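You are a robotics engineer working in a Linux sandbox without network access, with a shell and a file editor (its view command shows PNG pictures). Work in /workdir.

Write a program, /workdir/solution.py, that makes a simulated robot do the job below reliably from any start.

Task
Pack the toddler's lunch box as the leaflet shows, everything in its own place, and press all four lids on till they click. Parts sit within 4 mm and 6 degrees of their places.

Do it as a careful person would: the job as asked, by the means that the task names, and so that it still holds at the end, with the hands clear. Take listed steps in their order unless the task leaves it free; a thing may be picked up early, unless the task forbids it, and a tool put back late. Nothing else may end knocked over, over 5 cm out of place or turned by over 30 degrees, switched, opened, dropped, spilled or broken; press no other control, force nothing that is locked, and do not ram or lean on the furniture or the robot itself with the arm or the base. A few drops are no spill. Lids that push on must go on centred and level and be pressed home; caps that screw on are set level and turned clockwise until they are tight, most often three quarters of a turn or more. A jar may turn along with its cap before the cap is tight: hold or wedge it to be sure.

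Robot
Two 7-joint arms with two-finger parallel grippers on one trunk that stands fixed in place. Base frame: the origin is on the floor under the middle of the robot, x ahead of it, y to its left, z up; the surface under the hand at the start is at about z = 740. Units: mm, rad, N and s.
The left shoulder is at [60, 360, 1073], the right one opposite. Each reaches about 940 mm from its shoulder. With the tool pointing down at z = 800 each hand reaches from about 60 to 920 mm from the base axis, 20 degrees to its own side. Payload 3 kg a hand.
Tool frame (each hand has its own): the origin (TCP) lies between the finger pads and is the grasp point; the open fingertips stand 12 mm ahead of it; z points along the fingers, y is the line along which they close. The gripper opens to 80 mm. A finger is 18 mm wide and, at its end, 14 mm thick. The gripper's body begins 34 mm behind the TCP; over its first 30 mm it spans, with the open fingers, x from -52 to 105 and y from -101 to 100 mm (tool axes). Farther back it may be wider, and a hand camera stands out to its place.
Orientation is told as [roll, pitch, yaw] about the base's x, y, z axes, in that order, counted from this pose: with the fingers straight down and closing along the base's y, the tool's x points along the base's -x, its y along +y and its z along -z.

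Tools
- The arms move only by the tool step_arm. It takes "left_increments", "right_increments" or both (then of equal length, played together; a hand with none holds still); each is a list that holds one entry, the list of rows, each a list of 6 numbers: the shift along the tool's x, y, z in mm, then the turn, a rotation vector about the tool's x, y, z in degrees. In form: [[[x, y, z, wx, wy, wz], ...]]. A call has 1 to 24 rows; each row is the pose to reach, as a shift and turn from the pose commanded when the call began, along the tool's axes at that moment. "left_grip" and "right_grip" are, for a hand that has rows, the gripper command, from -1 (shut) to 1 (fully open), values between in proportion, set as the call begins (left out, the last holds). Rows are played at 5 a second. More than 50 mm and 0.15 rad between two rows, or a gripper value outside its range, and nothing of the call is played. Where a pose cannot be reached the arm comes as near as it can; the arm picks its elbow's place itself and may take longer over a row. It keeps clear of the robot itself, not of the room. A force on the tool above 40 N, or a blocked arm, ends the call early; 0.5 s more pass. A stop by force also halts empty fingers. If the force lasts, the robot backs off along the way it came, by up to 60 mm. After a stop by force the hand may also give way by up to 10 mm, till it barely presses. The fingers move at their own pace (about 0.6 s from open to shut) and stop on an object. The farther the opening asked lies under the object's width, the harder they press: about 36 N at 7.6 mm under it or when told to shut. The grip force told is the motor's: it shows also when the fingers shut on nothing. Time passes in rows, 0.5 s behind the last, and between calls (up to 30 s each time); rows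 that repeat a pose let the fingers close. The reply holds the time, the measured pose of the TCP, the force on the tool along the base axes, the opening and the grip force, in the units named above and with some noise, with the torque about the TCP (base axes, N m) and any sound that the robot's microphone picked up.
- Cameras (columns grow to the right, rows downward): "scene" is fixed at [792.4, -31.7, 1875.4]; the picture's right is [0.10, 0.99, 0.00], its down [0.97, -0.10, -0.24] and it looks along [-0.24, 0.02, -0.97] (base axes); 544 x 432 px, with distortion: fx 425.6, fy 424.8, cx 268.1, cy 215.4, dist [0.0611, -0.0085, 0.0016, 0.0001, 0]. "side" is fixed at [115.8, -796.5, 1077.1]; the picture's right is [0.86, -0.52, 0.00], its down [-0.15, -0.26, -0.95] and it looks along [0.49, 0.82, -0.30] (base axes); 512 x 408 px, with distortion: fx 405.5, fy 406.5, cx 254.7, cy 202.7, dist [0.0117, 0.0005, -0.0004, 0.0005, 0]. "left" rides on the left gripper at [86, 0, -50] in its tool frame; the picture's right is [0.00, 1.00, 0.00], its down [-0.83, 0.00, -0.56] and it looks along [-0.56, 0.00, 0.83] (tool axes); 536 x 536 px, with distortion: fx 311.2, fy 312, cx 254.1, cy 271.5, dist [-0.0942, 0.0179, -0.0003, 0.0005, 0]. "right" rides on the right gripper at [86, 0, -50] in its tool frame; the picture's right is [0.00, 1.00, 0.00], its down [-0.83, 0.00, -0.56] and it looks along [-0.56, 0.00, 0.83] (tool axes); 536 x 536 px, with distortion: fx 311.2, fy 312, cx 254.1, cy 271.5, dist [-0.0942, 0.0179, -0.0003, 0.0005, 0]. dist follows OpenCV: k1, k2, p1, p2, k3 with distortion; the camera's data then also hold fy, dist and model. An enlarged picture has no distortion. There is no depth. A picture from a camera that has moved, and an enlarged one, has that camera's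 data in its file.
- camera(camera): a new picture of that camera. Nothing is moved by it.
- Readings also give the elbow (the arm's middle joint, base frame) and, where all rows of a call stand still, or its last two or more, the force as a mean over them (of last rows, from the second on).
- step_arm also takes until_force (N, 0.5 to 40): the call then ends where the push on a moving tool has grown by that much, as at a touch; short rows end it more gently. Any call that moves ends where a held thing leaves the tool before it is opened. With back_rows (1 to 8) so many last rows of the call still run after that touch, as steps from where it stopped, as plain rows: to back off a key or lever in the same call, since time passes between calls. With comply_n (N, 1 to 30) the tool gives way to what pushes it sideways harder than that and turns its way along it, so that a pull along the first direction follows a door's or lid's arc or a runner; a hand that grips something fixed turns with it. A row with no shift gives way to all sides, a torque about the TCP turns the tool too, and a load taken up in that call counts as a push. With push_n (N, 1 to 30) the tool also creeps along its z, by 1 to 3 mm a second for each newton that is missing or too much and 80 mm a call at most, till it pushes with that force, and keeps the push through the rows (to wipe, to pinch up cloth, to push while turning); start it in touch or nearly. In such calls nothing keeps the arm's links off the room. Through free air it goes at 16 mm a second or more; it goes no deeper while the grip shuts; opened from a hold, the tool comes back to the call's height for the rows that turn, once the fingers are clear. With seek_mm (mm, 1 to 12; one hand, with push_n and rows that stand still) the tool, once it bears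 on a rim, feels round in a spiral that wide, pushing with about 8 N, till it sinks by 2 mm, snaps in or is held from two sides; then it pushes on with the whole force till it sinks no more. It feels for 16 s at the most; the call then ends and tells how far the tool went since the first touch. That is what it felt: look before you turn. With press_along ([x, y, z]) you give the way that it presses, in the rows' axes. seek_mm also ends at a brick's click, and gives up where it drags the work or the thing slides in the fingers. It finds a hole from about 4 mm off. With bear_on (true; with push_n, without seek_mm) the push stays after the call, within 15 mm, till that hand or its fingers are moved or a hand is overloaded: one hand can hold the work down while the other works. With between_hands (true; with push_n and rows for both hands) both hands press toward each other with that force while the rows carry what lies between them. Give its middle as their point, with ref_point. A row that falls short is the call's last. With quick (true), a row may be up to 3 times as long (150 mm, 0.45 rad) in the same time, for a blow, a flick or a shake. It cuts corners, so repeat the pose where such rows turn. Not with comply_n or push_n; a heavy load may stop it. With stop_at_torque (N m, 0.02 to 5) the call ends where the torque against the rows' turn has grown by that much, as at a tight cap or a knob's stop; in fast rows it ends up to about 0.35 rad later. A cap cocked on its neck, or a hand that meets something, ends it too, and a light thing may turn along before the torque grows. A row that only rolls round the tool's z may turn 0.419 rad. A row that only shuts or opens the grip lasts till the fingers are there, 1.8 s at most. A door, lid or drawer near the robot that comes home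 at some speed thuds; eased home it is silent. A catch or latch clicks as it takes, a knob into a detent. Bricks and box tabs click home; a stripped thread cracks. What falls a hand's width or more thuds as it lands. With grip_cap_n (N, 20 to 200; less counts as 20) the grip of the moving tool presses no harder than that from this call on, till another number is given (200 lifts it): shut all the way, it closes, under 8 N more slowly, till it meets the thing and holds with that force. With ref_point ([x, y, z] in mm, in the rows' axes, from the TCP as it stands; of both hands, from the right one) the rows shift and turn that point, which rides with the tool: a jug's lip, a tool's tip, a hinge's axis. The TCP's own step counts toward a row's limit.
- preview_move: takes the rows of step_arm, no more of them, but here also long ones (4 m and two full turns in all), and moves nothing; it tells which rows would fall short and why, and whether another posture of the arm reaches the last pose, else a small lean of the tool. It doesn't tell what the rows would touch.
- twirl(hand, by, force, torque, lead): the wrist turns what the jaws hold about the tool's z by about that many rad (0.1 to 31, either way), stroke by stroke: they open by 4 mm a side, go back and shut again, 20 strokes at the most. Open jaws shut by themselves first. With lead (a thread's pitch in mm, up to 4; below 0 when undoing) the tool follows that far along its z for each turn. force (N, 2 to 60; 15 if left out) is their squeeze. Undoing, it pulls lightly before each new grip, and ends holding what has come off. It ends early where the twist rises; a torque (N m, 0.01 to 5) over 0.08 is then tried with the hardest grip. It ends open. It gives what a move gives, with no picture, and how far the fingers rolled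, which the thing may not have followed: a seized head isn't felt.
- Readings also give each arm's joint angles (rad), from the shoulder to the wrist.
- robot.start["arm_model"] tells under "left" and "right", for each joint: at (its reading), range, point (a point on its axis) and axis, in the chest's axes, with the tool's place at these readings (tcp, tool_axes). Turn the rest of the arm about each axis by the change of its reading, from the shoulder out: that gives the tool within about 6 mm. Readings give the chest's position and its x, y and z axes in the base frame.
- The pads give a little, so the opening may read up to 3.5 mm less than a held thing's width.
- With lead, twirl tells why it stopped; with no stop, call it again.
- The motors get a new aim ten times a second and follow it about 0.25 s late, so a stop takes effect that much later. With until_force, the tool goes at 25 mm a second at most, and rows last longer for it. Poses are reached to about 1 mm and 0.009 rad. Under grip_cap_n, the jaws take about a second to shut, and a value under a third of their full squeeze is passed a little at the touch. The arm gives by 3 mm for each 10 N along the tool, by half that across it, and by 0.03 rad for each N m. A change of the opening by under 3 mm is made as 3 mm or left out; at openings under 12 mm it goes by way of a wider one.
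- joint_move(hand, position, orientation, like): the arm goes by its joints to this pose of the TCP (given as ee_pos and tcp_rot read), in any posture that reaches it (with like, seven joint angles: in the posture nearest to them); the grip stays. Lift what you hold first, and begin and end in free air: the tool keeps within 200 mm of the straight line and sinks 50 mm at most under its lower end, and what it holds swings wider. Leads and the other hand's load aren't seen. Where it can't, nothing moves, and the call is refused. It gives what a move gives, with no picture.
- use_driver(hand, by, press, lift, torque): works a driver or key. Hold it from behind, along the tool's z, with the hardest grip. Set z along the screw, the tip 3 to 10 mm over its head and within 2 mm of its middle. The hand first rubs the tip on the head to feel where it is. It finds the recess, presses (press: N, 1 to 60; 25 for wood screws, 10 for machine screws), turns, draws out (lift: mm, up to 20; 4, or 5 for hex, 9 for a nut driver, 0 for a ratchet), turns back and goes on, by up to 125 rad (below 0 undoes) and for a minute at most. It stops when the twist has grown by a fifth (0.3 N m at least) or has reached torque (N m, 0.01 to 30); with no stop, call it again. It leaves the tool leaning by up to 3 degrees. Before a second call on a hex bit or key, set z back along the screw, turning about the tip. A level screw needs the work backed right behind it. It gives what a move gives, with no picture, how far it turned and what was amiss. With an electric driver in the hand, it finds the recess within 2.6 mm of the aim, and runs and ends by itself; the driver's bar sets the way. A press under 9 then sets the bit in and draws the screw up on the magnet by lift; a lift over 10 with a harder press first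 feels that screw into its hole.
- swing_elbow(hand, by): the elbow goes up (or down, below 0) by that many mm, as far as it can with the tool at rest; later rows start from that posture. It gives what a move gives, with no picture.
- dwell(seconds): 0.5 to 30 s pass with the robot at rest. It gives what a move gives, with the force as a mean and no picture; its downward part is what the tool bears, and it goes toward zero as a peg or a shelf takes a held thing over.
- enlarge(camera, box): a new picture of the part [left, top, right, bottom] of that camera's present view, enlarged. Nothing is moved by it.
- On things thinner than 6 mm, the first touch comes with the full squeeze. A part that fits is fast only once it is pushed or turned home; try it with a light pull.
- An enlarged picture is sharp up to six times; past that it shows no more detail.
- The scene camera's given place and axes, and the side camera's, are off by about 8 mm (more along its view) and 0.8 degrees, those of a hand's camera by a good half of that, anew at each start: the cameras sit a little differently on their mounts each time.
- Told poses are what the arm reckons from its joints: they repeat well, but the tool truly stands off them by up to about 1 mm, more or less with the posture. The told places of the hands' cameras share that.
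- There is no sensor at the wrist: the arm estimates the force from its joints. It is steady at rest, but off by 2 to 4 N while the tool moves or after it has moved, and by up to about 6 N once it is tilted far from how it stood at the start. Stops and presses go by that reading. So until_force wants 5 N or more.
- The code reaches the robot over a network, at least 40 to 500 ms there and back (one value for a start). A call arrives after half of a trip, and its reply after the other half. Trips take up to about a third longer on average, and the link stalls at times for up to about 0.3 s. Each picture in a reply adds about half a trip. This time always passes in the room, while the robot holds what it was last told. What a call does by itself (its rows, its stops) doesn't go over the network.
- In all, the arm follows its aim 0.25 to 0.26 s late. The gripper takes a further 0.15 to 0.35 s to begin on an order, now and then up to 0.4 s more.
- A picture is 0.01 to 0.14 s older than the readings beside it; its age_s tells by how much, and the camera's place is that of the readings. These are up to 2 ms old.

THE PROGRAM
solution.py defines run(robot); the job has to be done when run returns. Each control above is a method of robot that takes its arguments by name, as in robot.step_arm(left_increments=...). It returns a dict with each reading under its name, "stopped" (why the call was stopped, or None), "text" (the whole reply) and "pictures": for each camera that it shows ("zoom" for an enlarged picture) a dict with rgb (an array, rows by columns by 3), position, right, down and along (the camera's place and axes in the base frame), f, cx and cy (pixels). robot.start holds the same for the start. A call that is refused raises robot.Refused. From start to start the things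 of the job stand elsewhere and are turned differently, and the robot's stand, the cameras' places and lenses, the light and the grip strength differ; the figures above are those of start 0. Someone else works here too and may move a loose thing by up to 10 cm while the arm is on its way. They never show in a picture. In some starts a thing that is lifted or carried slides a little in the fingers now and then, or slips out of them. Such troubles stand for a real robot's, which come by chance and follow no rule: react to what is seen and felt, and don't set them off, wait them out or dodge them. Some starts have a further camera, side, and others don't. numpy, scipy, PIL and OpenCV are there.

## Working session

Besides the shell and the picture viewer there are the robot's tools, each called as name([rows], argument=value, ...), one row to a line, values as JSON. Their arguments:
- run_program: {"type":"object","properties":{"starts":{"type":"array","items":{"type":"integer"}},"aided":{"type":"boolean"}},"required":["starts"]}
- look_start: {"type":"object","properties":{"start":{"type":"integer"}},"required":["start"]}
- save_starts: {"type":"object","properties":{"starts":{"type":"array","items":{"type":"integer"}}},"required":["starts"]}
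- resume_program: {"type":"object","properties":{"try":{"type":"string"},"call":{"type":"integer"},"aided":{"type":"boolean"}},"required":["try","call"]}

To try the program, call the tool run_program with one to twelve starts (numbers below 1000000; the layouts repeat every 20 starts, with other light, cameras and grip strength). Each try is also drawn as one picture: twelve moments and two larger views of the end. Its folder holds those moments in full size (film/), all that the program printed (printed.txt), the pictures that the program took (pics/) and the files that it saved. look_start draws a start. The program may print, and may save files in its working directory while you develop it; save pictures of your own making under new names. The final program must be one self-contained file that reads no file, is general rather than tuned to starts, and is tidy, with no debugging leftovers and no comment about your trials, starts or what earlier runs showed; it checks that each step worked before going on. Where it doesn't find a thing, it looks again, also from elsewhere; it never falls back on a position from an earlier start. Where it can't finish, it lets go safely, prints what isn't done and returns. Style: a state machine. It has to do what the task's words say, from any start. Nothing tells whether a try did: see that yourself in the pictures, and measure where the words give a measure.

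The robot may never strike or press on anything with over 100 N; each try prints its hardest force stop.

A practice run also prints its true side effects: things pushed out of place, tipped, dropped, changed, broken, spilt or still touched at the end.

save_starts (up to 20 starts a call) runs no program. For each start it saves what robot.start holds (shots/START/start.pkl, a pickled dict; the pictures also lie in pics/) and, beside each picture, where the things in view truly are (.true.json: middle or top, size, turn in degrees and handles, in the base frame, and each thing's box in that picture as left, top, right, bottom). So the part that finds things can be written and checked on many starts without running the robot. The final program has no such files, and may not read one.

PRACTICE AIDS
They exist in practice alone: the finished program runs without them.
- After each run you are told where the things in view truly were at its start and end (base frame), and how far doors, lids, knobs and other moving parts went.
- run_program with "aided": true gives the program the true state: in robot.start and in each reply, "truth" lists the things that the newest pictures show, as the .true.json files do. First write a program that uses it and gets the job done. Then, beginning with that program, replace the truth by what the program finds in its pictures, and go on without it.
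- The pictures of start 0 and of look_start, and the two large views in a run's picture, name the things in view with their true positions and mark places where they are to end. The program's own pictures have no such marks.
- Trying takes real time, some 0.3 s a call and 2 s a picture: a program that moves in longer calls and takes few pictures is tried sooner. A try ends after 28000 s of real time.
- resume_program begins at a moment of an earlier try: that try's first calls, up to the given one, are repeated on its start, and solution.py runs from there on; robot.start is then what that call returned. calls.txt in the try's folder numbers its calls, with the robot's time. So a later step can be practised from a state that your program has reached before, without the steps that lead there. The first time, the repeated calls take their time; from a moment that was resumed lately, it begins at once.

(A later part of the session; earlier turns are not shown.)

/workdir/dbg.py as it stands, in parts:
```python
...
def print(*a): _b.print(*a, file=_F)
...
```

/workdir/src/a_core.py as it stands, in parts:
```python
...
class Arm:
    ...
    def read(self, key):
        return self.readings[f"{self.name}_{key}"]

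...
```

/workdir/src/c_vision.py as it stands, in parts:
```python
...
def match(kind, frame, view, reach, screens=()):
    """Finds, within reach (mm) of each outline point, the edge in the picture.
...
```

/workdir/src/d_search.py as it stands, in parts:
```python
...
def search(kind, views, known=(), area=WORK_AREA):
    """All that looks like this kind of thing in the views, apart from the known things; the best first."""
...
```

```bash
cd /workdir; cat src/a_core.py src/b_shapes.py
```

```text
"""Packs a toddler's lunch box as its leaflet shows, with two arms and their hand cameras.

The program is a state machine (class Packer). It calibrates both hand cameras on the box,
surveys the table, and takes each part through find, plan, grasp, carry, set, press and check.
Poses are 4 x 4 matrices in the base frame; lengths are in mm, angles in rad, forces in N.
"""
from contextlib import suppress
from copy import copy
from dataclasses import dataclass, field, replace
from functools import cached_property, lru_cache
from itertools import product

import cv2
import numpy as np
from scipy.spatial.transform import Rotation

TABLE = 740.0
DEG, QUARTER = np.pi / 180, np.pi / 2
UP = np.array([0.0, 0.0, 1.0])


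# ----------------------------------------------------------------------------- geometry

def turn(vector):
    """Rotation matrix of a rotation vector."""
    return cv2.Rodrigues(np.asarray(vector, float))[0]


def turn_vector(matrix):
    return Rotation.from_matrix(matrix).as_rotvec()


def pose(position=(0, 0, 0), rotation=None):
    result = np.eye(4)
    result[:3, 3] = position
    if rotation is not None:
        result[:3, :3] = rotation
    return result


def level(x, y, z, yaw=0.0):
    return pose((x, y, z), turn((0, 0, yaw)))


def inverse(frame):
    return pose(-frame[:3, :3].T @ frame[:3, 3], frame[:3, :3].T)


def apply(frame, points):
    return np.asarray(points, float) @ frame[:3, :3].T + frame[:3, 3]


def shifted(frame, shift):
    return pose(frame[:3, 3] + shift, frame[:3, :3])


def raised_to(frame, height):
    return shifted(frame, UP * (height - frame[2, 3]))


def unit(vector):
    return vector / (np.linalg.norm(vector, axis=-1, keepdims=True) + 1e-12)


def wrap(angle, period=2 * np.pi):
    return (angle + period / 2) % period - period / 2


def lean_of(axis):
    """The horizontal rotation vector that takes the vertical to this axis."""
    across = np.array([-axis[1], axis[0], 0.0])
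    return unit(across) * np.arctan2(np.linalg.norm(across), axis[2])


def tilt_of(frame):
    return np.arccos(np.clip(frame[2, 2], -1, 1))


def yaw_of(frame):
    upright = turn(-lean_of(frame[:3, 2])) @ frame[:3, :3]
    return np.arctan2(upright[1, 0], upright[0, 0])


def gap(first, second):
    """Horizontal distance between two poses."""
    return np.linalg.norm(first[:2, 3] - second[:2, 3])


def angle_between(first, second):
    return np.arccos(np.clip((np.trace(first[:3, :3].T @ second[:3, :3]) - 1) / 2, -1, 1))


def disc(radius):
    return cv2.getStructuringElement(cv2.MORPH_ELLIPSE, (2 * radius + 1,) * 2)


DOWN = pose(rotation=np.diag([-1.0, 1.0, -1.0]))


def tool(position, yaw, lean=(0, 0, 0)):
    """Tool pose with the fingers down, turned by yaw and then leant by a rotation vector."""
    return pose(position, turn(lean) @ turn((0, 0, yaw))) @ DOWN


# ----------------------------------------------------------------------------- arms

STILL = [0.0] * 6
FINGERTIP = 12.0            # ahead of the TCP
OUT_OF_REACH = "out of reach"


class Fault(Exception):
    """A step did not work; the state machine decides what follows."""


class Arm:
    """One arm: what it can reach, its straight moves and its gripper."""

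    HAND, WRIST, UPPER_ARM, FOREARM = 207.0, 88.0, 327.0, 393.0
    SPAN, FOLDED = 715.0, 228.0     # the most and the least from shoulder to wrist
    ELBOW_ROOM = 290.0              # kept from the other hand's home

    def __init__(self, robot, name, readings):
        self.robot, self.name, self.readings = robot, name, readings
        self.side = 1 if name == "left" else -1
        self.shoulder = np.array([60.0, 360.0 * self.side, 1073.0])
        self.home = tool((380, 440 * self.side, 1060), 0)
        self.mount, self.balance = np.zeros(6), np.ones(3)      # its camera's pose error and colour cast
        self.handicap = 0.0                                     # added to the cost of its plans
        self.clicked = False

    def read(self, key):
        return self.readings[f"{self.name}_{key}"]

    @property
    def pose(self):
        rotation = Rotation.from_euler("xyz", self.read("tcp_rot")).as_matrix()
        return pose(self.read("ee_pos"), rotation) @ DOWN

    @property
    def opening(self):
        return self.read("grip_width")

    @property
    def wound(self):
        """How far the upper arm has crept round its own axis."""
        return abs(self.read("joint angles")[2])

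    def bearing(self, position):
        offset = position - self.shoulder
        return np.arctan2(offset[1], offset[0])

    def twist(self, frame):
        """The hand's turn from the middle of the last joint's range."""
        return wrap(yaw_of(frame @ DOWN) - self.bearing(frame[:3, 3]) + self.side * 45 * DEG)

    def reserve(self, frame):
        """How much farther the arm could stretch at this pose."""
        axis = frame[:3, 2]
        offset = frame[:3, 3] - self.HAND * axis - self.shoulder
        along = offset @ axis
        across = np.sqrt(max(offset @ offset - along ** 2, 0))
        return self.SPAN - np.hypot(along, across - self.WRIST)

    def wrist_bend(self, frame):
        """About how far the hand is bent in from the line of the forearm."""
        offset = frame[:3, 3] - self.HAND * frame[:3, 2] - self.shoulder
        outward = unit(offset * (1, 1, 0))
        across, rise = offset @ outward - self.WRIST, offset[2]
        span = np.hypot(across, rise)
        opening = np.arccos(np.clip((self.FOREARM ** 2 + span ** 2 - self.UPPER_ARM ** 2) / (2 * self.FOREARM * span), -1, 1))
        return 78 * DEG + np.arctan2(rise, across) - opening - np.arcsin(frame[:3, 2] @ outward)

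    def cramped(self, frame):
        """Whether the elbow would fold too far at this pose or straight above it."""
        nearest = raised_to(frame, max(frame[2, 3], self.shoulder[2] + self.HAND * frame[2, 2]))
        return self.reserve(nearest) > self.SPAN - self.FOLDED

    def reaches(self, frame):
        return (self.reserve(frame) > 0 and not self.cramped(frame) and abs(self.twist(frame)) < 157 * DEG
                and self.wrist_bend(frame) > -22 * DEG
                and np.linalg.norm(frame[:2, 3] * (1, -1) - self.home[:2, 3]) > self.ELBOW_ROOM)

    def within_reach(self, frame):
        """The pose, moved towards the shoulder or away from it as far as need be."""
        inward = unit((self.shoulder - frame[:3, 3]) * (1, 1, 0)) * (-1 if self.cramped(frame) else 1)
        nearer = (shifted(frame, distance * inward) for distance in range(0, 300, 10))
        return next((near for near in nearer if self.reaches(near) and self.reserve(near) > 12), frame)

    def line(self, start, end, step):
        """Poses from start to end, turning the way that the last joint allows."""
        ends = []
        for frame in (start, end):
            yaw = self.twist(frame) + self.bearing(frame[:3, 3]) - self.side * 45 * DEG
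            ends.append(np.r_[frame[:3, 3], yaw, lean_of(-frame[:3, 2])])
        change = ends[1] - ends[0]
        angle = abs(change[3]) + np.linalg.norm(change[4:])
        count = int(np.ceil(max(np.linalg.norm(change[:3]) / step, angle / 0.135, 1)))
        values = ends[0] + np.arange(1, count + 1)[:, None] / count * change
        return [tool(value[:3], value[3], value[4:]) for value in values]

    def rows(self, frames):
        steps = inverse(self.pose) @ np.array(frames)
        return [[*map(float, step[:3, 3]), *map(float, turn_vector(step[:3, :3]) / DEG)] for step in steps]

    def call(self, rows, opening=None, **options):
        if opening is not None:
            options[f"{self.name}_grip"] = float(np.clip(opening / 40 - 1, -1, 1))
        reply = self.robot.step_arm(**{f"{self.name}_increments": [rows]}, **options)
        self.readings.update(reply)
        self.clicked |= "snap" in reply["text"].partition("heard")[2]
        return reply

    def move(self, *goals, step=45.0, **options):
        """Goes through the goals in straight lines; returns why it stopped early, or None."""
        frames, start = [], self.pose
        for goal in goals:
            frames += self.line(start, goal, step)
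            start = goal
        frames.append(start)
        for first in range(0, len(frames), 24):
            reply = self.call(self.rows(frames[first:first + 24]), **options)
            if reply["stopped"]:
                return reply["stopped"]
            if OUT_OF_REACH in reply["text"] and np.linalg.norm(
                    self.pose[:3, 3] - frames[first:first + 24][-1][:3, 3]) > 3:
                return OUT_OF_REACH
        return None

    def grip(self, opening, settle=False):
        """Drives the jaws to this opening with the arm at rest; on soft food they take a while to settle."""
        if self.call([STILL] * 3, opening)["stopped"] or settle:
            for _ in range(5):
                before = self.opening
                if not self.call([STILL] * 3)["stopped"] and abs(self.opening - before) < 0.5:
                    break

    def holds(self, soft=False):
        """Whether the jaws press on something. The press on soft food is faint, so it is felt several times."""
        for _ in range(4):
            if self.read("grip_force") > (0.5 if soft else 5) and self.opening > 1.5:
                return True
            self.readings.update(self.robot.dwell(seconds=0.5))
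        return False

    def unwind(self):
        """Brings the joints back to their plain posture, with the hand at home."""
        plain = [0.25 * self.side, -0.7, 0.0, 2.73, 0.0, 1.1, 0.25 * self.side]
        with suppress(self.robot.Refused):
            self.readings.update(self.robot.joint_move(
                hand=self.name, position=self.home[:3, 3].tolist(), orientation=[0.0, 0.0, 0.0], like=plain))


# ----------------------------------------------------------------------------- the parts

def ring(length, width, radius, z, steps=6):
    """A rectangle with round corners (a circle if the radius is half its size) at height z."""
    angles = np.linspace(0, np.pi / 2, steps)
    corners = []
    for quarter, (sx, sy) in enumerate([(1, 1), (-1, 1), (-1, -1), (1, -1)]):
        a = angles + quarter * np.pi / 2
        corners.append(np.c_[sx * (length / 2 - radius) + radius * np.cos(a),
                             sy * (width / 2 - radius) + radius * np.sin(a), np.full(steps, z)])
    return np.vstack(corners)


def circle(radius, z):
    return ring(2 * radius, 2 * radius, radius, z, 13)


def slab(length, width, height, corner, edge, at=(0, 0, 0)):
    """Surface points of an upright block or disc with rounded edges, its foot at `at`."""
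    rings = []
    for angle in np.linspace(0, np.pi / 2, 4):
        inset, rise = edge * (1 - np.cos(angle)), edge * (1 - np.sin(angle))
        for z in (rise, height - rise):
            rings.append(ring(length - 2 * inset, width - 2 * inset, max(corner - inset, 0), z,
                              13 if corner > 10 else 4))
    return np.vstack(rings) + at


def block(x, y, z):
    """The eight corners of a block given by its extents."""
    return np.array([(a, b, c) for a in x for b in y for c in z], float)


def lying(points, rotation):
    """The frame of a body that is turned by a rotation vector and rests on the level z = 0."""
    frame = pose(rotation=turn(rotation))
    placed = apply(frame, points)
    return shifted(frame, -np.r_[(placed.min(0) + placed.max(0))[:2] / 2, placed[:, 2].min()])


@dataclass(eq=False)
class Kind:
    """A sort of thing. Its frame stands in the middle of its foot, x along its length."""
    name: str
    colour: str
    symmetry: int                               # equal turns about z; 0 for round
    hulls: list                                 # convex bodies that show: (points, colour)
    faces: list = field(default_factory=list)   # flat faces, anticlockwise: (points, colour)
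    solids: list = None                         # convex bodies that hide things and stop the hand
    count: int = 1
    falls: tuple = ()                           # turns to the other ways in which it may be lying
    tumbles: tuple = ()                         # and to those in which it may land when dropped

    def __post_init__(self):
        self.solids = self.solids or [points for points, _ in self.hulls]
        self.points = np.vstack([points for points, _ in self.hulls])
        self.centres = [(points.min(0) + points.max(0)) / 2 for points, _ in self.hulls]
        self.size = np.ptp(self.points, axis=0)
        self.middle = np.array([0, 0, self.size[2] / 2])
        self.rests = [np.eye(4)] + [lying(self.points, np.array(fall) * DEG) for fall in self.falls]
        self.landings = self.rests + [lying(self.points, np.array(fall) * DEG) for fall in self.tumbles]


def gripped(kind, opening):
    """A thing as it looks in the jaws: soft food is squeezed, and the long divider's sides mirror the box."""
    if kind is LONG_DIVIDER:
        return Kind(kind.name, kind.colour, kind.symmetry, [(kind.points, "mirroring lime")])
    scale = (1, min((opening + 1) / kind.size[1], 1) if kind in FOOD else 1, 1)
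    hulls, faces = ([(points * scale, colour) for points, colour in parts] for parts in (kind.hulls, kind.faces))
    return Kind(kind.name, kind.colour, kind.symmetry, hulls, faces)


def crown(kind):
    """A thing as it looks in a compartment, where its sides are in the dark."""
    colour = "reddish" if kind in CUTLERY else kind.colour
    tops = [(points[points[:, 2] > points[:, 2].max() - 2], colour) for points, _ in kind.hulls]
    return Kind(kind.name, colour, kind.symmetry, tops)


def make_pot(colour):
    body = np.vstack([circle(21.8, 0), circle(23, 3.5), circle(25, 38)])
    return Kind(f"{colour} pot", colour, 0, [(body, colour)], tumbles=([0, 87, 0],))


def make_disc(name, diameter, height, edge, count):
    return Kind(name, "white", 0, [(slab(diameter, diameter, height, diameter / 2, edge), "white")],
                [(circle(diameter / 2 - 0.15, height - 0.7 * edge), "white")], count=count)


def make_divider(name, colour, length, count):
    body = np.vstack([ring(length - 8, 3.4, 0, 0, 1), ring(length, 3.4, 0, 5, 1), ring(length, 3.4, 0, 36, 1)])
    return Kind(name, colour, 2, [(body, colour)], count=count, tumbles=([90, 0, 0],))


def make_cutlery(name, colour, head):
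    handle = slab(62, 16.5, 15.5, 3.3, 3.3, (-21, 0, 0))
    return Kind(name, colour, 1, [(handle, colour), (head, colour)], tumbles=([90, 0, 0],))


def make_sandwich():
    jam = np.array([[25, -22, 9.7], [25, 22, 9.7], [25, 22, 14], [25, -22, 14]])
    faces = [(apply(level(0, 0, 0, k * np.pi / 2), jam), "jam") for k in range(4)]
    return Kind("sandwich", "bread", 4, [(slab(50, 50, 22, 3, 2.5), "bread")], faces, count=2)


def make_muffin():
    dome = [circle(25.3 * np.cos(a), 25.5 + 16 * np.sin(a)) for a in np.radians([0, 15, 30, 45, 60, 75, 88])]
    case = np.vstack([circle(17.8, 0), circle(24.3, 25.3)])
    return Kind("muffin", "brown", 0, [(np.vstack(dome), "brown"), (case, "white")], falls=([0, 75, 0],))


def make_box():
    body = np.vstack([ring(172, 238, 5, 1.3), ring(172, 238, 5, RIM - 1), ring(170.6, 236.6, 4.4, RIM)])
    walls = [block((s * 83, s * 86), (-119, 119), (0, RIM)) for s in (-1, 1)]
    walls += [block((-86, 86), (s * 116, s * 119), (0, RIM)) for s in (-1, 1)]
    return Kind("lunch box", "blue", 1, [(body, "blue")], solids=walls + PARTITIONS)


def make_cover():
    plate = slab(245.5, 180, 13, 8, 5)
    return Kind("box lid", "lime", 2, [(plate, "lime")], solids=[plate, block((-45, 45), (-7, 7), (13, 38))])


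def make_leaflet():
    """It leans back from its foot, along its own y."""
    sheet = np.array([(x, 150 * k, 2 + 265 * k) for x in (-210.5, 210.5) for k in (0, 1)])
    steps = [block((-208, 208), (2.5 * k + 4, 155), (0, 4.5 * k + 4.5)) for k in range(60)]
    return Kind("leaflet", "white", 1, [(sheet, "white")], solids=steps)


FLOOR, RIM, SLOTS = 4.0, 56.0, (-36, 0, 36)
PARTITIONS = [block((47, 50), (-116, 116), (0, 40)), block((-83, 47), (-90, -87), (0, 40)),
              block((50, 83), (-1.5, 1.5), (0, 40))]
BOX, COVER, LEAFLET = make_box(), make_cover(), make_leaflet()
BOARD = Kind("cutting board", "wood", 2, [(slab(250, 165, 10, 4, 3), "wood")])
RACK = Kind("rack", "tan", 2, [(slab(170, 106, 6, 1, 1), "tan")],
            solids=[block((-85, 85), (-53, 53), (0, 6))] + [
                block((-50, 50), (y + s * 3, y + s * 9), (0, 17)) for y in SLOTS for s in (-1, 1)])
LONG_DIVIDER = make_divider("long divider", "lime", 201, 1)
SHORT_DIVIDER = make_divider("short divider", "yellow", 128, 2)
ORANGE_POT, GREEN_POT, PURPLE_POT = (make_pot(colour) for colour in ("orange", "green", "purple"))
POT_LID = make_disc("pot lid", 56.7, 11.3, 1.5, 3)
RICE_CAKE = make_disc("rice cake", 50, 16, 2.8, 2)
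SANDWICH, MUFFIN = make_sandwich(), make_muffin()
FORK = make_cutlery("fork", "pink", slab(29.6, 21.7, 4, 1.5, 1.5, (37, 0, 4.65)))
SPOON = make_cutlery("spoon", "red", np.vstack([circle(8.4, 3.5), circle(12, 8.7)]) * (1.18, 1, 1) + (37.3, 0, 0))
ICE_PACK = Kind("ice pack", "ice", 2, [(slab(118.3, 20.2, 45.6, 3.7, 3.7), "ice")], tumbles=([90, 0, 0],))
SUPPORTS, DIVIDERS = (BOARD, RACK), (LONG_DIVIDER, SHORT_DIVIDER)
POTS, FOOD, CUTLERY = (ORANGE_POT, GREEN_POT, PURPLE_POT), (RICE_CAKE, SANDWICH, MUFFIN), (FORK, SPOON)
LONG = (*CUTLERY, ICE_PACK)
PARTS = (*DIVIDERS, *POTS, POT_LID, *FOOD, *LONG)
KINDS = (BOX, LEAFLET, COVER) + SUPPORTS + PARTS
```

```bash
cd /workdir; cat src/e_plan.py
```

```text
# ----------------------------------------------------------------------------- planning

def surface(solids, spacing):
    """Points spread over the faces of blocks."""
    points = []
    for solid in solids:
        low, high = solid.min(0), solid.max(0)
        axes = [np.linspace(a, b, int(np.ceil((b - a) / spacing)) + 1) for a, b in zip(low, high)]
        grid = np.stack(np.meshgrid(*axes), -1).reshape(-1, 3)
        points.append(grid[np.any((grid == low) | (grid == high), axis=1)])
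    return np.vstack(points)


CAMERA = pose((86, 0, -50), turn((0, -34 * DEG, 0)))
BODY = np.vstack([surface([block((-29, 29), (-100, 100), (-56, -35)), block((-51, -30), (-45, 45), (-80, -58))], 11.0),
                  apply(CAMERA, surface([block((-12, 12), (-12, 12), (-18, 0))], 9.0))])
WRIST = surface([block((-33, 33), (-100, 100), (-105, -60)), block((-60, 60), (-60, 60), (-260, -110))], 30.0)


@lru_cache
def finger_points(opening):
    return surface(hand_blocks(opening)[1:], 4.8)


class Terrain:
    """The height of all that stands on the table, widened by three margins."""

    TIGHT, EASY, WIDE = 2, 5, 8

    def __init__(self, things, least=0.0):
        self.origin = WORK_AREA[0]
        heights = np.zeros(np.diff(WORK_AREA, axis=0)[0].astype(int), np.float32)
        solids = [apply(thing.frame, solid) for thing in things for solid in thing.kind.solids]
        for solid in sorted(solids, key=lambda solid: solid[:, 2].max()):
            corners = ((solid[:, 1::-1] - self.origin[::-1]) * 16).astype(np.int32)
            cv2.fillConvexPoly(heights, cv2.convexHull(corners), float(solid[:, 2].max() - TABLE), shift=4)
        heights = np.maximum(heights, least)
        self.heights = {margin: cv2.dilate(heights, disc(margin)) for margin in (0, self.TIGHT, self.EASY, self.WIDE)}

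    def under(self, points, margin):
        heights = self.heights[margin]
        cells = np.clip(np.rint(points[:, :2] - self.origin).astype(int), 0, np.array(heights.shape) - 1)
        return TABLE + heights[cells[:, 0], cells[:, 1]]

    def room(self, frame, points, margin):
        """How far points of a frame could sink before they touch."""
        placed = apply(frame, points)
        return (placed[:, 2] - self.under(placed, margin)).min()

    def hand_room(self, frame, opening, margin=TIGHT):
        return min(self.room(frame, finger_points(round(opening)), margin), self.room(frame, BODY, self.WIDE) - 1.5,
                   self.room(frame, WRIST, self.WIDE) - 10)


@dataclass
class Hold:
    """How the jaws take a kind of thing: they close along its y."""
    height: float               # of the TCP over its foot
    width: float
    squeeze: float              # the opening asked
    offsets: tuple = (0,)       # along its length
    rolls: tuple = (0,)         # leans and
    skews: tuple = (0,)         # turns of the hand, in degrees, that it follows when the jaws shut
    soft: bool = False
    bite: float = 1.6           # how deep the fingertips are set on its top to drag it

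    @property
    def release(self):
        return max(self.width + 6, 14)


ROLLS = (0, -3, 3, -6, 6, -9, 9, -12, 12, -16, 16, -20, 20)
HOLDS = {
    LONG_DIVIDER: Hold(32, 4, 0, (0, -15, 15, -55, 55), ROLLS),
    SHORT_DIVIDER: Hold(32, 4, 0, (-19, 19, 0), ROLLS),
    ORANGE_POT: Hold(39, 50, 42), GREEN_POT: Hold(39, 50, 42), PURPLE_POT: Hold(39, 50, 42),
    POT_LID: Hold(16.5, 57, 49), SANDWICH: Hold(24, 50, 47.4, (0, -8, 8), ROLLS[:5], soft=True, bite=0.7),
    RICE_CAKE: Hold(17, 50, 45.3, soft=True, bite=2.0),
    MUFFIN: Hold(31, 50, 45, skews=(0, -8, 8, -16, 16), soft=True, bite=4.0),
    FORK: Hold(18, 16, 10, (-16, -2, -34), ROLLS), SPOON: Hold(18, 16, 10, (-16, -2, -34), ROLLS),
    ICE_PACK: Hold(46, 20, 13, (0, -18, 18, -34, 34, -47, 47), ROLLS), COVER: Hold(36, 14, 0, (0, -15, 15), ROLLS[:5]),
    BOX: Hold(RIM, 3, 0, bite=6.0),
}
FLAT_ICE_PACK = Hold(33, 45.6, 38, (-44, 44, 0), ROLLS[:5])


def hold_of(kind, grasp):
    return FLAT_ICE_PACK if kind is ICE_PACK and abs(grasp[2, 1]) > 0.7 else HOLDS[kind]


@dataclass
class Option:
    """One way to take a thing or to put it down."""
    cost: float
    tool: np.ndarray
    opening: float = 0.0        # of the jaws on their way down
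    fall: float = 0.0           # how far the tool stays above where it would be with more room


@dataclass
class Plan:
    cost: float
    arm: Arm
    thing: Thing
    grasp: np.ndarray           # the tool in the thing's frame
    pick: Option
    place: Option
    spot: np.ndarray = None     # where the thing is put down on its way, if it is

    @property
    def hold(self):
        return hold_of(self.thing.kind, self.grasp)

    def adapt_pick(self, terrain):
        """Brings the pick up to date; returns whether it is still much the same."""
        old, self.pick = self.pick, best_pick(self.arm, self.thing, self.grasp, terrain, self.pick.tool)
        return (self.pick.cost < old.cost + 20 and gap(self.pick.tool, old.tool) < 12
                and angle_between(self.pick.tool, old.tool) < 20 * DEG)

    def set_aside(self, grasp, things, arms):
        """Changes the plan to putting the held thing down, where it came from or at a free spot."""
        kind, terrain = self.thing.kind, Terrain(things)
        spots = [] if kind in DIVIDERS else free_spots(self.thing, things, terrain, arms)
        if not self.thing.perched and tilt_of(self.thing.frame) < 3 * DEG:
            spots.insert(0, self.thing.frame)
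        for spot in spots:
            place = best_place(self.arm, kind, equals(kind, spot), grasp, terrain, self.arm.pose)
            if place.cost < np.inf and place.fall < 4 and (self.spot is None or gap(spot, self.spot) > 50):
                self.grasp, self.place, self.spot = grasp, place, spot
                return


@dataclass
class Drag:
    """The fingertips on a thing's top take it to a goal, as the tool goes from start to end."""
    arm: Arm
    goal: np.ndarray
    start: np.ndarray
    end: np.ndarray
    opening: float
    bite: float


def spins(kind):
    count = kind.symmetry or 24
    return [level(0, 0, 0, 2 * np.pi * k / count) for k in range(count)]


def grasps(kind, roll=0.0):
    """The tool frames in which a thing that is rolled over by so much can be held, with what each costs."""
    side = rolled(np.eye(4), kind, -roll)
    hold = hold_of(kind, side)
    for offset, flip in product(hold.offsets, (0, np.pi) if kind.symmetry == 1 or roll else (0,)):
        for pitch in range(-88, 89, 8) if kind.symmetry == 0 and len(kind.landings) > 1 else range(-48, 49, 8):
            pads = side @ level(offset, 0, hold.height - 6, flip) @ pose(rotation=turn((0, pitch * DEG, 0)))
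            lift = 6 + min(abs(pitch), 40) / 25
            yield pads @ pose((0, 0, lift)) @ DOWN, 0.1 * abs(offset - hold.offsets[0]) + 0.1 * abs(pitch)


def aligned(thing):
    """A thing's frame; a round one is turned so that its y is level."""
    if thing.kind.symmetry:
        return thing.frame
    return thing.frame @ level(0, 0, 0, np.arctan2(thing.frame[2, 1], thing.frame[2, 0]) if tilt_of(thing.frame) > 0.03
                               else -yaw_of(thing.frame))


def strain(arm, frame, like=None):
    """What an arm's posture costs, more if it is unlike a given one; infinite where it does not reach."""
    outward = np.cos(np.arctan2(frame[1, 2], frame[0, 2]) - arm.bearing(frame[:3, 3]))
    if not arm.reaches(frame) or tilt_of(frame @ DOWN) > (70 if outward > 0.85 else 51) * DEG:
        return np.inf
    if like is not None:
        return strain(arm, frame) + 0.4 * angle_between(frame, like) / DEG
    twist, reserve = abs(arm.twist(frame)) / DEG, arm.reserve(frame)
    return (0.3 * tilt_of(frame @ DOWN) / DEG + 0.02 * twist + 0.2 * max(twist - 125, 0) + 0.3 * max(12 - reserve, 0)
            + 0.6 * max(8 - arm.wrist_bend(frame) / DEG, 0) + 0.02 * max(-arm.side * frame[1, 3] - 100, 0))


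def best_pick(arm, thing, grasp, terrain, like=None):
    """The best tool pose from which the shutting jaws bring a thing into this grasp."""
    hold, frame, options = hold_of(thing.kind, grasp), aligned(thing), []
    for spin in spins(thing.kind):
        exact = frame @ spin @ grasp
        if abs(exact[2, 1]) < 0.45 and exact[2, 2] < -0.3 and arm.reserve(exact) > -70:
            for roll, skew in product(hold.rolls, hold.skews):
                pads = exact @ pose(rotation=turn((roll * DEG, 0, skew * DEG)))
                cost = abs(roll) + 0.15 * roll ** 2 + 1.5 * abs(skew) + 30 * abs(exact[2, 1])
                options.append(Option(strain(arm, pads, like) + cost, pads))
    spare = np.clip(thing.kind.size[2] + 6 - hold.height, 1.5, 5)
    best = Option(np.inf, frame)
    for option in sorted(options, key=lambda option: option.cost):
        for extra, margin, penalty in ((19, Terrain.EASY, 0), (14, Terrain.TIGHT, 6), (9, Terrain.TIGHT, 16)):
            if option.cost + penalty < best.cost:
                opening = max(hold.width + extra, 14)
                lift = max(1.5 - terrain.hand_room(option.tool, opening, margin), 0)
                if lift < spare and option.cost + penalty + 3 * lift < best.cost:
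                    best = Option(option.cost + penalty + 3 * lift, shifted(option.tool, UP * lift), opening, lift)
    return best


def set_down(arm, hold, pads, terrain, like):
    """The lowest that the tool can come towards this pose with room to let go."""
    if not arm.reaches(pads) and not arm.reaches(shifted(pads, UP * 30)):
        return Option(np.inf, pads)
    fall = max(1 - min(terrain.hand_room(pads, opening) for opening in (max(hold.width - 8 * hold.soft, 0), hold.release)), 0)
    pads = shifted(pads, UP * fall)
    return Option(strain(arm, pads, like) + fall, pads, hold.release, fall)


def best_place(arm, kind, goals, grasp, terrain, like=None):
    """goals are the frames at which the thing may be put, each with its cost."""
    options = []
    for goal, cost in goals:
        options.append(set_down(arm, hold_of(kind, grasp), goal @ grasp, terrain, like))
        options[-1].cost += cost
    return min(options, key=lambda option: option.cost)


def equals(kind, goal):
    return [(goal @ spin, 0.0) for spin in spins(kind)]


def nearest_equal(kind, goal, frame):
    """Of the frames that put a thing at its goal, the one that is turned most like this frame."""
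    if not kind.symmetry:
        return level(*goal[:3, 3], yaw_of(frame))
    return min((goal @ spin for spin in spins(kind)), key=lambda equal: angle_between(equal, frame))


def best_drag(arm, thing, goal, terrain):
    """The handiest Drag by this arm, or None. The box is drawn with the fingers astride its leading wall."""
    kind, long = thing.kind, thing.kind.size[0] > 100
    opening, along = 20 if long else 28 if kind in (MUFFIN, *POTS) else 0, -18 if kind in CUTLERY else 0
    if kind is BOX:
        opening, along = 14, np.copysign(84.5, (inverse(thing.frame) @ goal)[0, 3])
    start = raised_to(thing.straightened, goal[2, 3])
    top = level(*thing.middle[:2], apply(start, kind.hulls[0][0])[:, 2].max(), np.arctan2(start[1, 0], start[0, 0]))
    heading, outward = unit(goal[:3, 3] - start[:3, 3]), np.cross(unit((start[:3, 3] - arm.shoulder) * (1, 1, 0)), UP)
    for lean in np.arange(0, 50, 8) * DEG:
        options = []
        for yaw, aside in product((90, 270), (0, -4, 4)) if long else product(range(0, 360, 15), (0,)):
            hand = tool((0, 0, 0), yaw_of(top) + yaw * DEG, lean * outward)
            fingers = apply(hand, finger_points(opening))
            tips = fingers[fingers[:, 2] < fingers[:, 2].min() + 0.5].mean(0)
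            hand = shifted(hand, apply(top, (along, aside, 0)) - tips)
            ends = hand, goal @ inverse(start) @ hand
            cost = strain(arm, ends[0], arm.pose) + strain(arm, ends[1]) + abs(aside)
            if cost < np.inf and min(terrain.hand_room(end, opening, 0) for end in ends) > 2:
                cramped = min(terrain.hand_room(end, opening) for end in ends) < 2
                rocking = abs(hand[:3, 0] @ heading) * (kind is MUFFIN)     # unless a finger is ahead and one behind
                options.append((cost + 100 * cramped + 150 * rocking, Drag(arm, goal, *ends, opening, HOLDS[kind].bite)))
        if options:
            return min(options, key=lambda option: option[0])[1]
    return None


def clearing(arms, things, thing, ground):
    """The shortest Drag that brings a thing to where a hand can take it without leaving the ground, or None."""
    kind, terrain = thing.kind, Terrain([other for other in things if other is not thing])
    foot, on_edge = rolled(thing.frame, kind, -thing.roll), kind is ICE_PACK and not thing.roll
    slides = tilt_of(foot) < 5 * DEG and kind not in (*DIVIDERS, *POTS)
    plain = [grasp for grasp, _ in grasps(kind, thing.roll)
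             if tilt_of(thing.straightened @ grasp @ DOWN) < (1 if on_edge else 25) * DEG]
    for distance, heading in product(range(20, 141, 20), range(0, 360, 180 if on_edge else 30) if slides else ()):
        along = turn((0, 0, yaw_of(foot) + heading * DEG))[:, 0]
        way = [shifted(thing.frame, along * reach) for reach in range(10, distance + 1, 10)]
        if (covers(ground, apply(way[-1], kind.middle), -12)
                and all(terrain.room(frame, skin(kind), 0) > -1.5 for frame in way)
                and any(best_pick(arm, Thing(kind, way[-2]), grasp, terrain).cost < 25 for arm, grasp in product(arms, plain))):
            for drag in filter(None, (best_drag(arm, thing, way[-1], terrain) for arm in arms)):
                return drag
    return None


def giving_way(arms, things, thing):
    """The Drag that takes the box a little away from a part that it hems in; None if that would not help."""
    def pick_cost(box_frame):
        terrain = Terrain(others + [Thing(BOX, box_frame)])
        return min(best_pick(arm, thing, grasp, terrain).cost for arm in arms for grasp, _ in grasps(thing.kind, thing.roll))

    box = next(other for other in things if other.kind is BOX)
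    others = [other for other in things if not covers(box.footprint, other.middle)]
    goal = box.frame @ level(-np.copysign(45, apply(inverse(box.frame), thing.middle)[0]), 0, 0)
    terrain = Terrain(others)
    if (thing in others and terrain.room(goal, skin(BOX), Terrain.TIGHT) > -1.5
            and pick_cost(goal) + 15 < pick_cost(box.frame)):
        return next(filter(None, (best_drag(arm, box, goal, terrain) for arm in arms)), None)
    return None


def free_spots(thing, others, terrain, arms):
    """Free, level places for a thing among the others, the handiest first."""
    heights = terrain.heights[0][::2, ::2]
    edges = cv2.morphologyEx(heights, cv2.MORPH_GRADIENT, np.ones((3, 3))) > 1
    room = 2 * cv2.distanceTransform(1 - edges.astype(np.uint8), cv2.DIST_L2, 5)
    among = cv2.convexHull(np.vstack([other.footprint for other in others + [thing] if other.kind is not LEAFLET]))
    box = next(other.footprint for other in others if other.kind is BOX)
    needed = np.linalg.norm(thing.kind.size[:2]) / 2 + 8
    rated = []
    for i, j in 10 * np.argwhere(((heights < BOARD.size[2] + 1) & (room > needed))[::10, ::10]):
        place = WORK_AREA[0] + 2 * np.array([i, j])
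        if covers(among, place, -45) and not covers(box, place):
            far = max(np.linalg.norm(place - arm.shoulder[:2]) for arm in arms)
            cost = (max(needed + 45 - room[i, j], 0) + 0.25 * max(far - 760, 0)
                    + 0.03 * np.linalg.norm(place - thing.middle[:2]))
            rated.append((cost, np.r_[place, TABLE + heights[i, j]]))
    chosen = []
    for _, place in sorted(rated, key=lambda entry: entry[0]):
        if len(chosen) < 5 and all(np.linalg.norm(place - other) > 70 for other in chosen):
            chosen.append(place)
    return [level(*place, yaw) for place in chosen for yaw in np.arange(8 if thing.kind.symmetry else 1) * np.pi / 4]


class Planner:
    """Finds the arm and the grasp with which a thing gets to its goal, if need be with a stop on the way."""

    DETOUR = 30.0   # the cost of a stop

    def __init__(self, arms, things, thing, goal):
        self.arms, self.thing, self.kind, self.goals = arms, thing, thing.kind, equals(thing.kind, goal)
        self.others = [other for other in things if other is not thing]
        self.without, terrain = Terrain(self.others), Terrain(things)
        holds = [(arm, grasp, cost + arm.handicap) for arm in arms for grasp, cost in grasps(self.kind)]
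        picks = [(arm, grasp, cost, best_pick(arm, thing, grasp, terrain)) for arm, grasp, cost in holds]
        self.picks = sorted((entry for entry in picks if entry[3].cost < np.inf), key=lambda e: e[2] + e[3].cost)[:24]
        straight = [(arm, grasp, cost + best_place(arm, self.kind, self.goals, grasp, self.without).cost)
                    for arm, grasp, cost in holds if tilt_of(grasp @ DOWN) < 10 * DEG]
        self.straight = sorted(straight, key=lambda entry: entry[2])[:8]

    def towards(self, goals, spot=None):
        places = [best_place(arm, self.kind, goals, grasp, self.without) for arm, grasp, _, _ in self.picks]
        return [Plan(cost + pick.cost + place.cost, arm, self.thing, grasp, pick, place, spot)
                for (arm, grasp, cost, pick), place in zip(self.picks, places) if place.cost < np.inf]

    def stops(self, spot):
        """The frames in which the thing may be put down at a spot, each with its cost."""
        leans = [(0, 0.0)]
        if not self.kind.symmetry and tilt_of(self.thing.frame) > 45 * DEG:
            leans += [(lean * DEG, 1.2 * abs(lean)) for lean in (-24, -12, 12, 24)]
            leans += [(side * tilt_of(self.thing.frame), 70.0) for side in (-1, 1)]
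        turns = [np.eye(4)] if self.kind.symmetry else spins(self.kind)
        return [(spot @ spin @ (lying(self.kind.points, (0, lean, 0)) if lean else np.eye(4)), cost)
                for lean, cost in leans for spin in turns]

    def onward(self, spot):
        """What it would cost to go on from a spot with a straight hand."""
        thing = Thing(self.kind, spot)
        return min([150] + [cost + best_pick(arm, thing, grasp, self.without).cost for arm, grasp, cost in self.straight])

    def best(self):
        plans = [plan for plan in self.towards(self.goals) if plan.place.fall < 62]
        for plan in plans:
            plan.cost += tilt_of(plan.grasp @ DOWN) / DEG
        if self.kind not in DIVIDERS and all(plan.cost > self.straight[0][2] + self.DETOUR for plan in plans):
            for spot in free_spots(self.thing, self.others, self.without, self.arms):
                ways = [plan for plan in self.towards(self.stops(spot), spot) if plan.place.fall < 4]
                if ways:
                    plans.append(min(ways, key=lambda plan: plan.cost))
                    plans[-1].cost += self.DETOUR + self.onward(spot)
        return min(plans, key=lambda plan: plan.cost, default=None)


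def righting(arms, things, thing):
    """The Plan for the next move of a long thing that has tumbled, or None.

    It is brought to where there is room, stood on its end, and laid down upright; these moves are rated last to first.
    """
    kind, others = thing.kind, [other for other in things if other is not thing]
    without = Terrain(others)
    spots = free_spots(thing, others, without, arms)
    holds = [(arm, grasp) for arm in arms for roll in {0, thing.roll} for grasp, _ in grasps(kind, roll)]

    def taking(stop, plans):
        terrain = Terrain(others + [stop])
        picks = [best_pick(plan.arm, stop, plan.grasp, terrain) for plan in plans]
        return min((replace(plan, cost=plan.cost + pick.cost + plan.arm.handicap, pick=pick)
                    for plan, pick in zip(plans, picks) if pick.cost < np.inf), key=lambda plan: plan.cost, default=None)

    plans, best = [], None
    for rotation in (0, 0, 0), (0, -QUARTER, 0), (thing.roll, 0, 0):
        stops = [spot @ lying(kind.points, rotation) for spot in spots]
        onward = [taking(Thing(kind, stop), plans) for stop in stops] if plans else None
        goals = [(stop, 0.0) for stop in stops] if not plans else [(stop, plan.cost) for stop, plan in zip(stops, onward) if plan]
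        plans = []
        for arm, grasp in holds if goals else ():
            if tilt_of(stops[0] @ grasp @ DOWN) < 70 * DEG:
                place = best_place(arm, kind, goals, grasp, without)
                if place.cost < np.inf and place.fall < 0.5:
                    plans.append(Plan(place.cost, arm, thing, grasp, None, place, place.tool @ inverse(grasp)))
        best = taking(thing, plans)
        if best or not plans:
            break
    return best


@lru_cache
def skin(kind):
    return surface(kind.solids, 7.0) if kind.size[0] > 60 else kind.points


def clear_height(frame, opening, load, terrain):
    """The height of the tool at which it and the points of its load pass well over everything."""
    room = terrain.hand_room(frame, opening, Terrain.WIDE)
    if load is not None:
        sag = 5 + 0.2 * abs(load[:, 0]).max()       # should the load slide and swing in the jaws
        room = min(room, terrain.room(frame, load, Terrain.WIDE) - sag)
    return frame[2, 3] - room + 10


def route(arm, goal, opening, load, terrain):
    """The corners of a low, free way from the hand's pose to the goal, or to just above what is there."""
    def drawn_in(frame, distance):
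        return shifted(frame, distance * unit((arm.shoulder - frame[:3, 3]) * (1, 1, 0)))

    def frames_along(corners):
        return [frame for start, end in zip(corners, corners[1:]) for frame in arm.line(start, end, 14.0)]

    best_cost, best = np.inf, None
    for first, last in sorted(product((0, 70, 150), repeat=2), key=sum):
        if 0.3 * (first + last) + goal[2, 3] < best_cost:
            corners = [arm.pose, drawn_in(arm.pose, first), drawn_in(goal, last), goal]
            height = max(clear_height(frame, opening, load, terrain) for frame in frames_along(corners))
            corners = [raised_to(frame, max(frame[2, 3], height)) for frame in corners]
            cost = (max(height, goal[2, 3]) + 0.3 * (first + last)
                    + 100 * sum(not arm.reaches(frame) for frame in frames_along(corners)))
            if cost < best_cost:
                best_cost, best = cost, corners
    return best + [best[-1], raised_to(goal, max(goal[2, 3], clear_height(goal, opening, load, terrain)))]
```

```bash
cd /workdir; ls runs/045_start207/pics/*.png | sed 's/.*pics.//' | tr '\n' ' ' | cut -c1-700; python - <<'E'
import cv2,numpy as np,glob
a=[cv2.imread('runs/045_start205/pics/%s_left.png'%n) for n in ('101','113','116')]
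f=sorted(glob.glob('runs/045_start207/pics/*_left.png')); 
print([x[-12:-9] for x in f])
b=[cv2.imread(x) for x in f if 103<=int(x[-12:-9])<=122][:3]
im=np.vstack([np.hstack([cv2.resize(x,(500,500)) for x in r]) for r in (a,b)])
cv2.imwrite('a.png',im)
E
```

```text
000_left.png 000_right.png 000_scene.png 000_side.png 004_left.png 006_left.png 009_left.png 011_left.png 014_left.png 016_left.png 019_left.png 021_left.png 025_right.png 028_right.png 030_right.png 033_right.png 035_right.png 038_right.png 040_right.png 044_left.png 047_left.png 055_left.png 070_left.png 072_left.png 074_left.png 082_left.png 096_left.png 099_left.png 101_left.png 103_left.png 116_left.png 118_left.png 121_left.png 123_left.png 125_left.png 128_left.png 130_left.png 133_right.png 136_right.png 138_right.png 140_right.png 144_left.png 146_left.png 148_left.png 150_left.png 154_right.png 156_right.png 158_right.png 160_right.png 164_left.png 166_left.png 168_left.png 170_lef
['000', '004', '006', '009', '011', '014', '016', '019', '021', '044', '047', '055', '070', '072', '074', '082', '096', '099', '101', '103', '116', '118', '121', '123', '125', '128', '130', '144', '146', '148', '150', '164', '166', '168', '170', '185', '187', '189', '191', '206', '208', '210', '212', '226', '228', '231', '233', '246', '248', '250', '252', '267', '269', '271', '274', '286', '289', '291', '293']
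```

View /workdir/a.png

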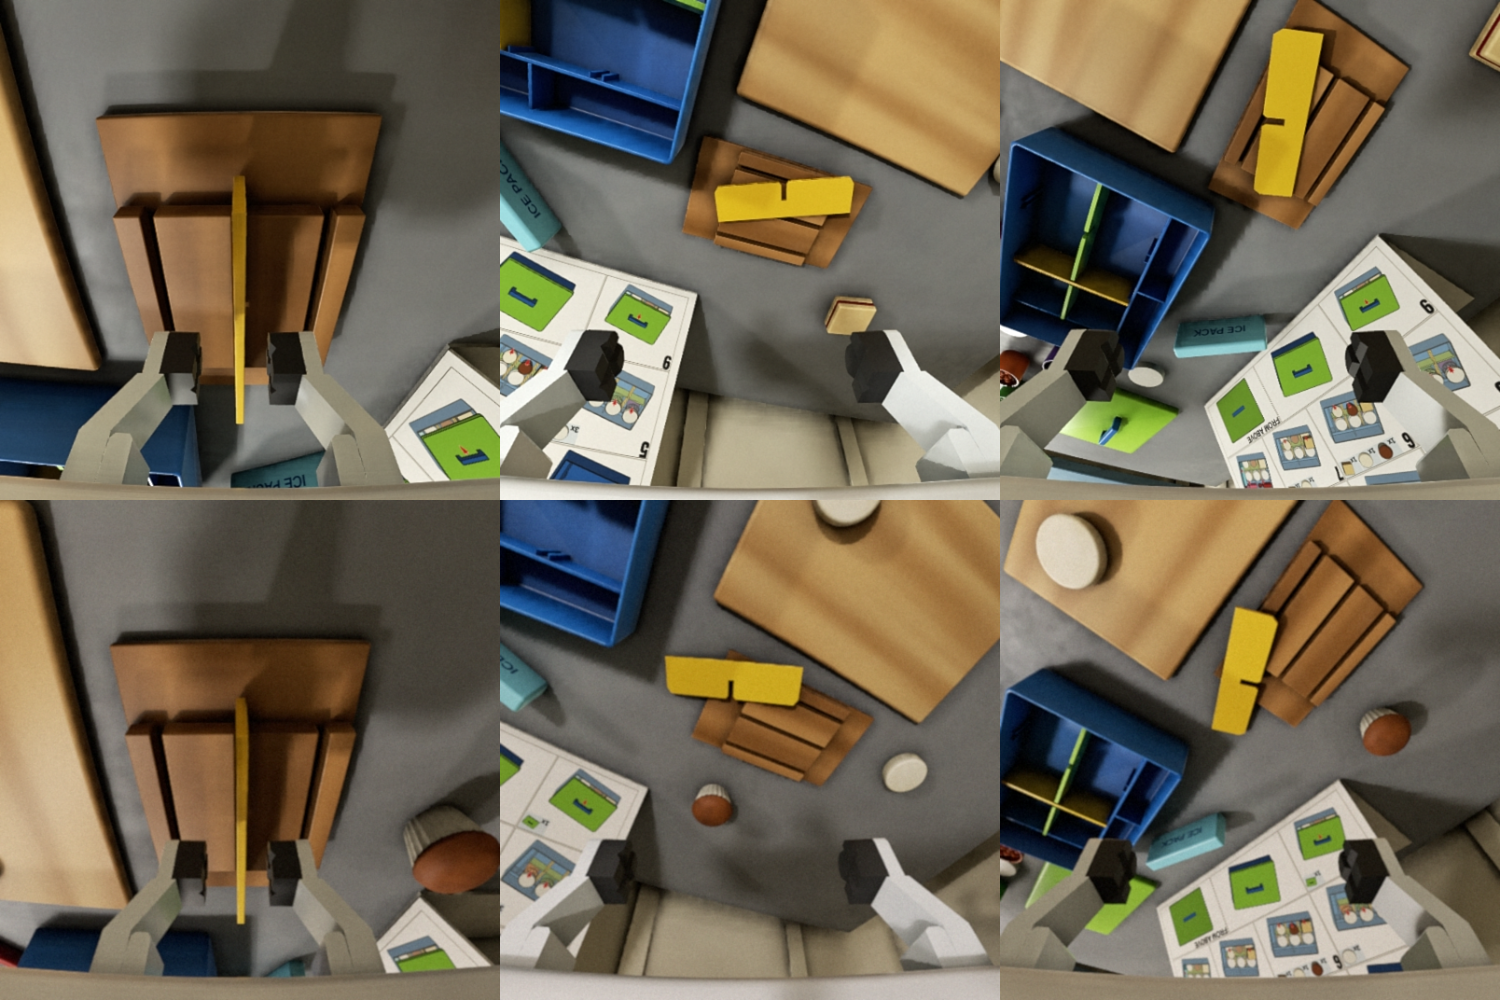

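```bash
cd /workdir; python - <<'E'
import glob,re,collections
C=collections.Counter(); n=0
for f in sorted(glob.glob('runs/0[2-4]*/dbg.txt')):
    t=open(f).read()
    if 'END' not in t or not re.search(r'FIND long divider',t): continue
    n+=1
    for l in t.split('\n'):
        m=re.match(r'([a-z ]+): (it did not come up|it slipped|the \w+ hand was stopped on its way.*left the tool)',l)
        if m: C[m[1], m[2][:8]]+=1
print(n); 
for k in sorted(C): print(k,C[k])
E
ls runs/045_start202/pics/*.png | sed 's/.*pics.//;s/.png//' | tr '\n' ' '; sed -n 255,400p runs/045_start202/calls.txt | awk '{printf "%s%s ", $1, substr($4,1,1)}'
```

```text
71
('fork', 'it did n') 7
('green pot', 'it did n') 3
('ice pack', 'it did n') 5
('ice pack', 'the left') 1
('muffin', 'it did n') 4
('muffin', 'it slipp') 1
('muffin', 'the left') 1
('orange pot', 'it did n') 7
('pot lid', 'it did n') 2
('pot lid', 'the righ') 3
('purple pot', 'it did n') 1
('purple pot', 'it slipp') 1
('rice cake', 'it did n') 2
('rice cake', 'the left') 3
('spoon', 'it did n') 5
('spoon', 'the righ') 1
000_left 000_right 000_scene 000_side 003_left 006_left 008_left 011_left 013_left 016_left 018_left 021_left 025_right 028_right 030_right 033_right 035_right 038_right 040_right 044_left 047_left 054_left 070_left 072_left 075_left 077_left 084_left 098_left 101_left 103_left 105_left 112_left 126_left 130_right 132_right 139_right 148_right 150_right 152_right 155_right 161_right 170_right 172_right 174_right 181_right 190_right 192_right 194_right 201_right 215_right 223_right 225_right 227_right 233_right 247_right 250_right 252_right 258_right 272_right 275_left 277_left 286_left 288_left 297_left 299_left 301_left 309_left 318_left 320_left 322_left 331_left 339_left 341_left 343_left 352_left 355_left 358_left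 361_left 363_left 366_left 368_left 372_left 380_left 387_left 390_left 392_left 400_left 408_left 413_right 415_right 421_right 429_right 431_right 434_right 436_right 443_right 451_right 453_right 455_right 457_right 464_right 472_right 474_right 476_right 483_right 493_right 255s 256s 257s 258s 259c 260s 261c 262s 263c 264s 265s 266s 267s 268s 269s 270s 271c 272s 273s 274s 275s 276s 277s 278s 279c 280s 281c 282s 283c 284s 285s 286s 287s 288s 289s 290s 291c 292s 293s 294s 295s 296s 297s 298s 299c 300s 301c 302s 303c 304s 305s 306s 307s 308s 309s 310s 311c 312s 313s 314c 315s 316s 317c 318s 319s 320c 321s 322c 323s 324s 325c 326s 327c 328s 329s 330c 331s 332s 333s 334s 335s 336s 337s 338c 339s 340s 341s 342s 343s 344s 345c 346s 347c 348s 349c 350s 351s 352s 353s 354s 355s 356s 357c 358s 359s 360s 361s 362s 363s 364s 365c 366s 367s 368s 369c 370s 371c 372s 373s 374s 375s 376s 377c 378s 379s 380s 381s 382s 383s 384s 385c 386s 387c 388s 389c 390s 391c 392s 393s 394s 395s 396s 397s 398c 399s 400s 
```

```bash
cd /workdir; python - <<'E'
import cv2,numpy as np,glob
ns=['309','318','331','339','352','355','358','361','363','372','380','408']
a=[cv2.putText(cv2.resize(cv2.imread('runs/045_start202/pics/%s_left.png'%n),(400,400)),n,(5,25),0,.9,(0,255,255),2) for n in ns]
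cv2.imwrite('a.png',np.vstack([np.hstack(a[i:i+4]) for i in (0,4,8)]))
E
```

```text
(no output)
```

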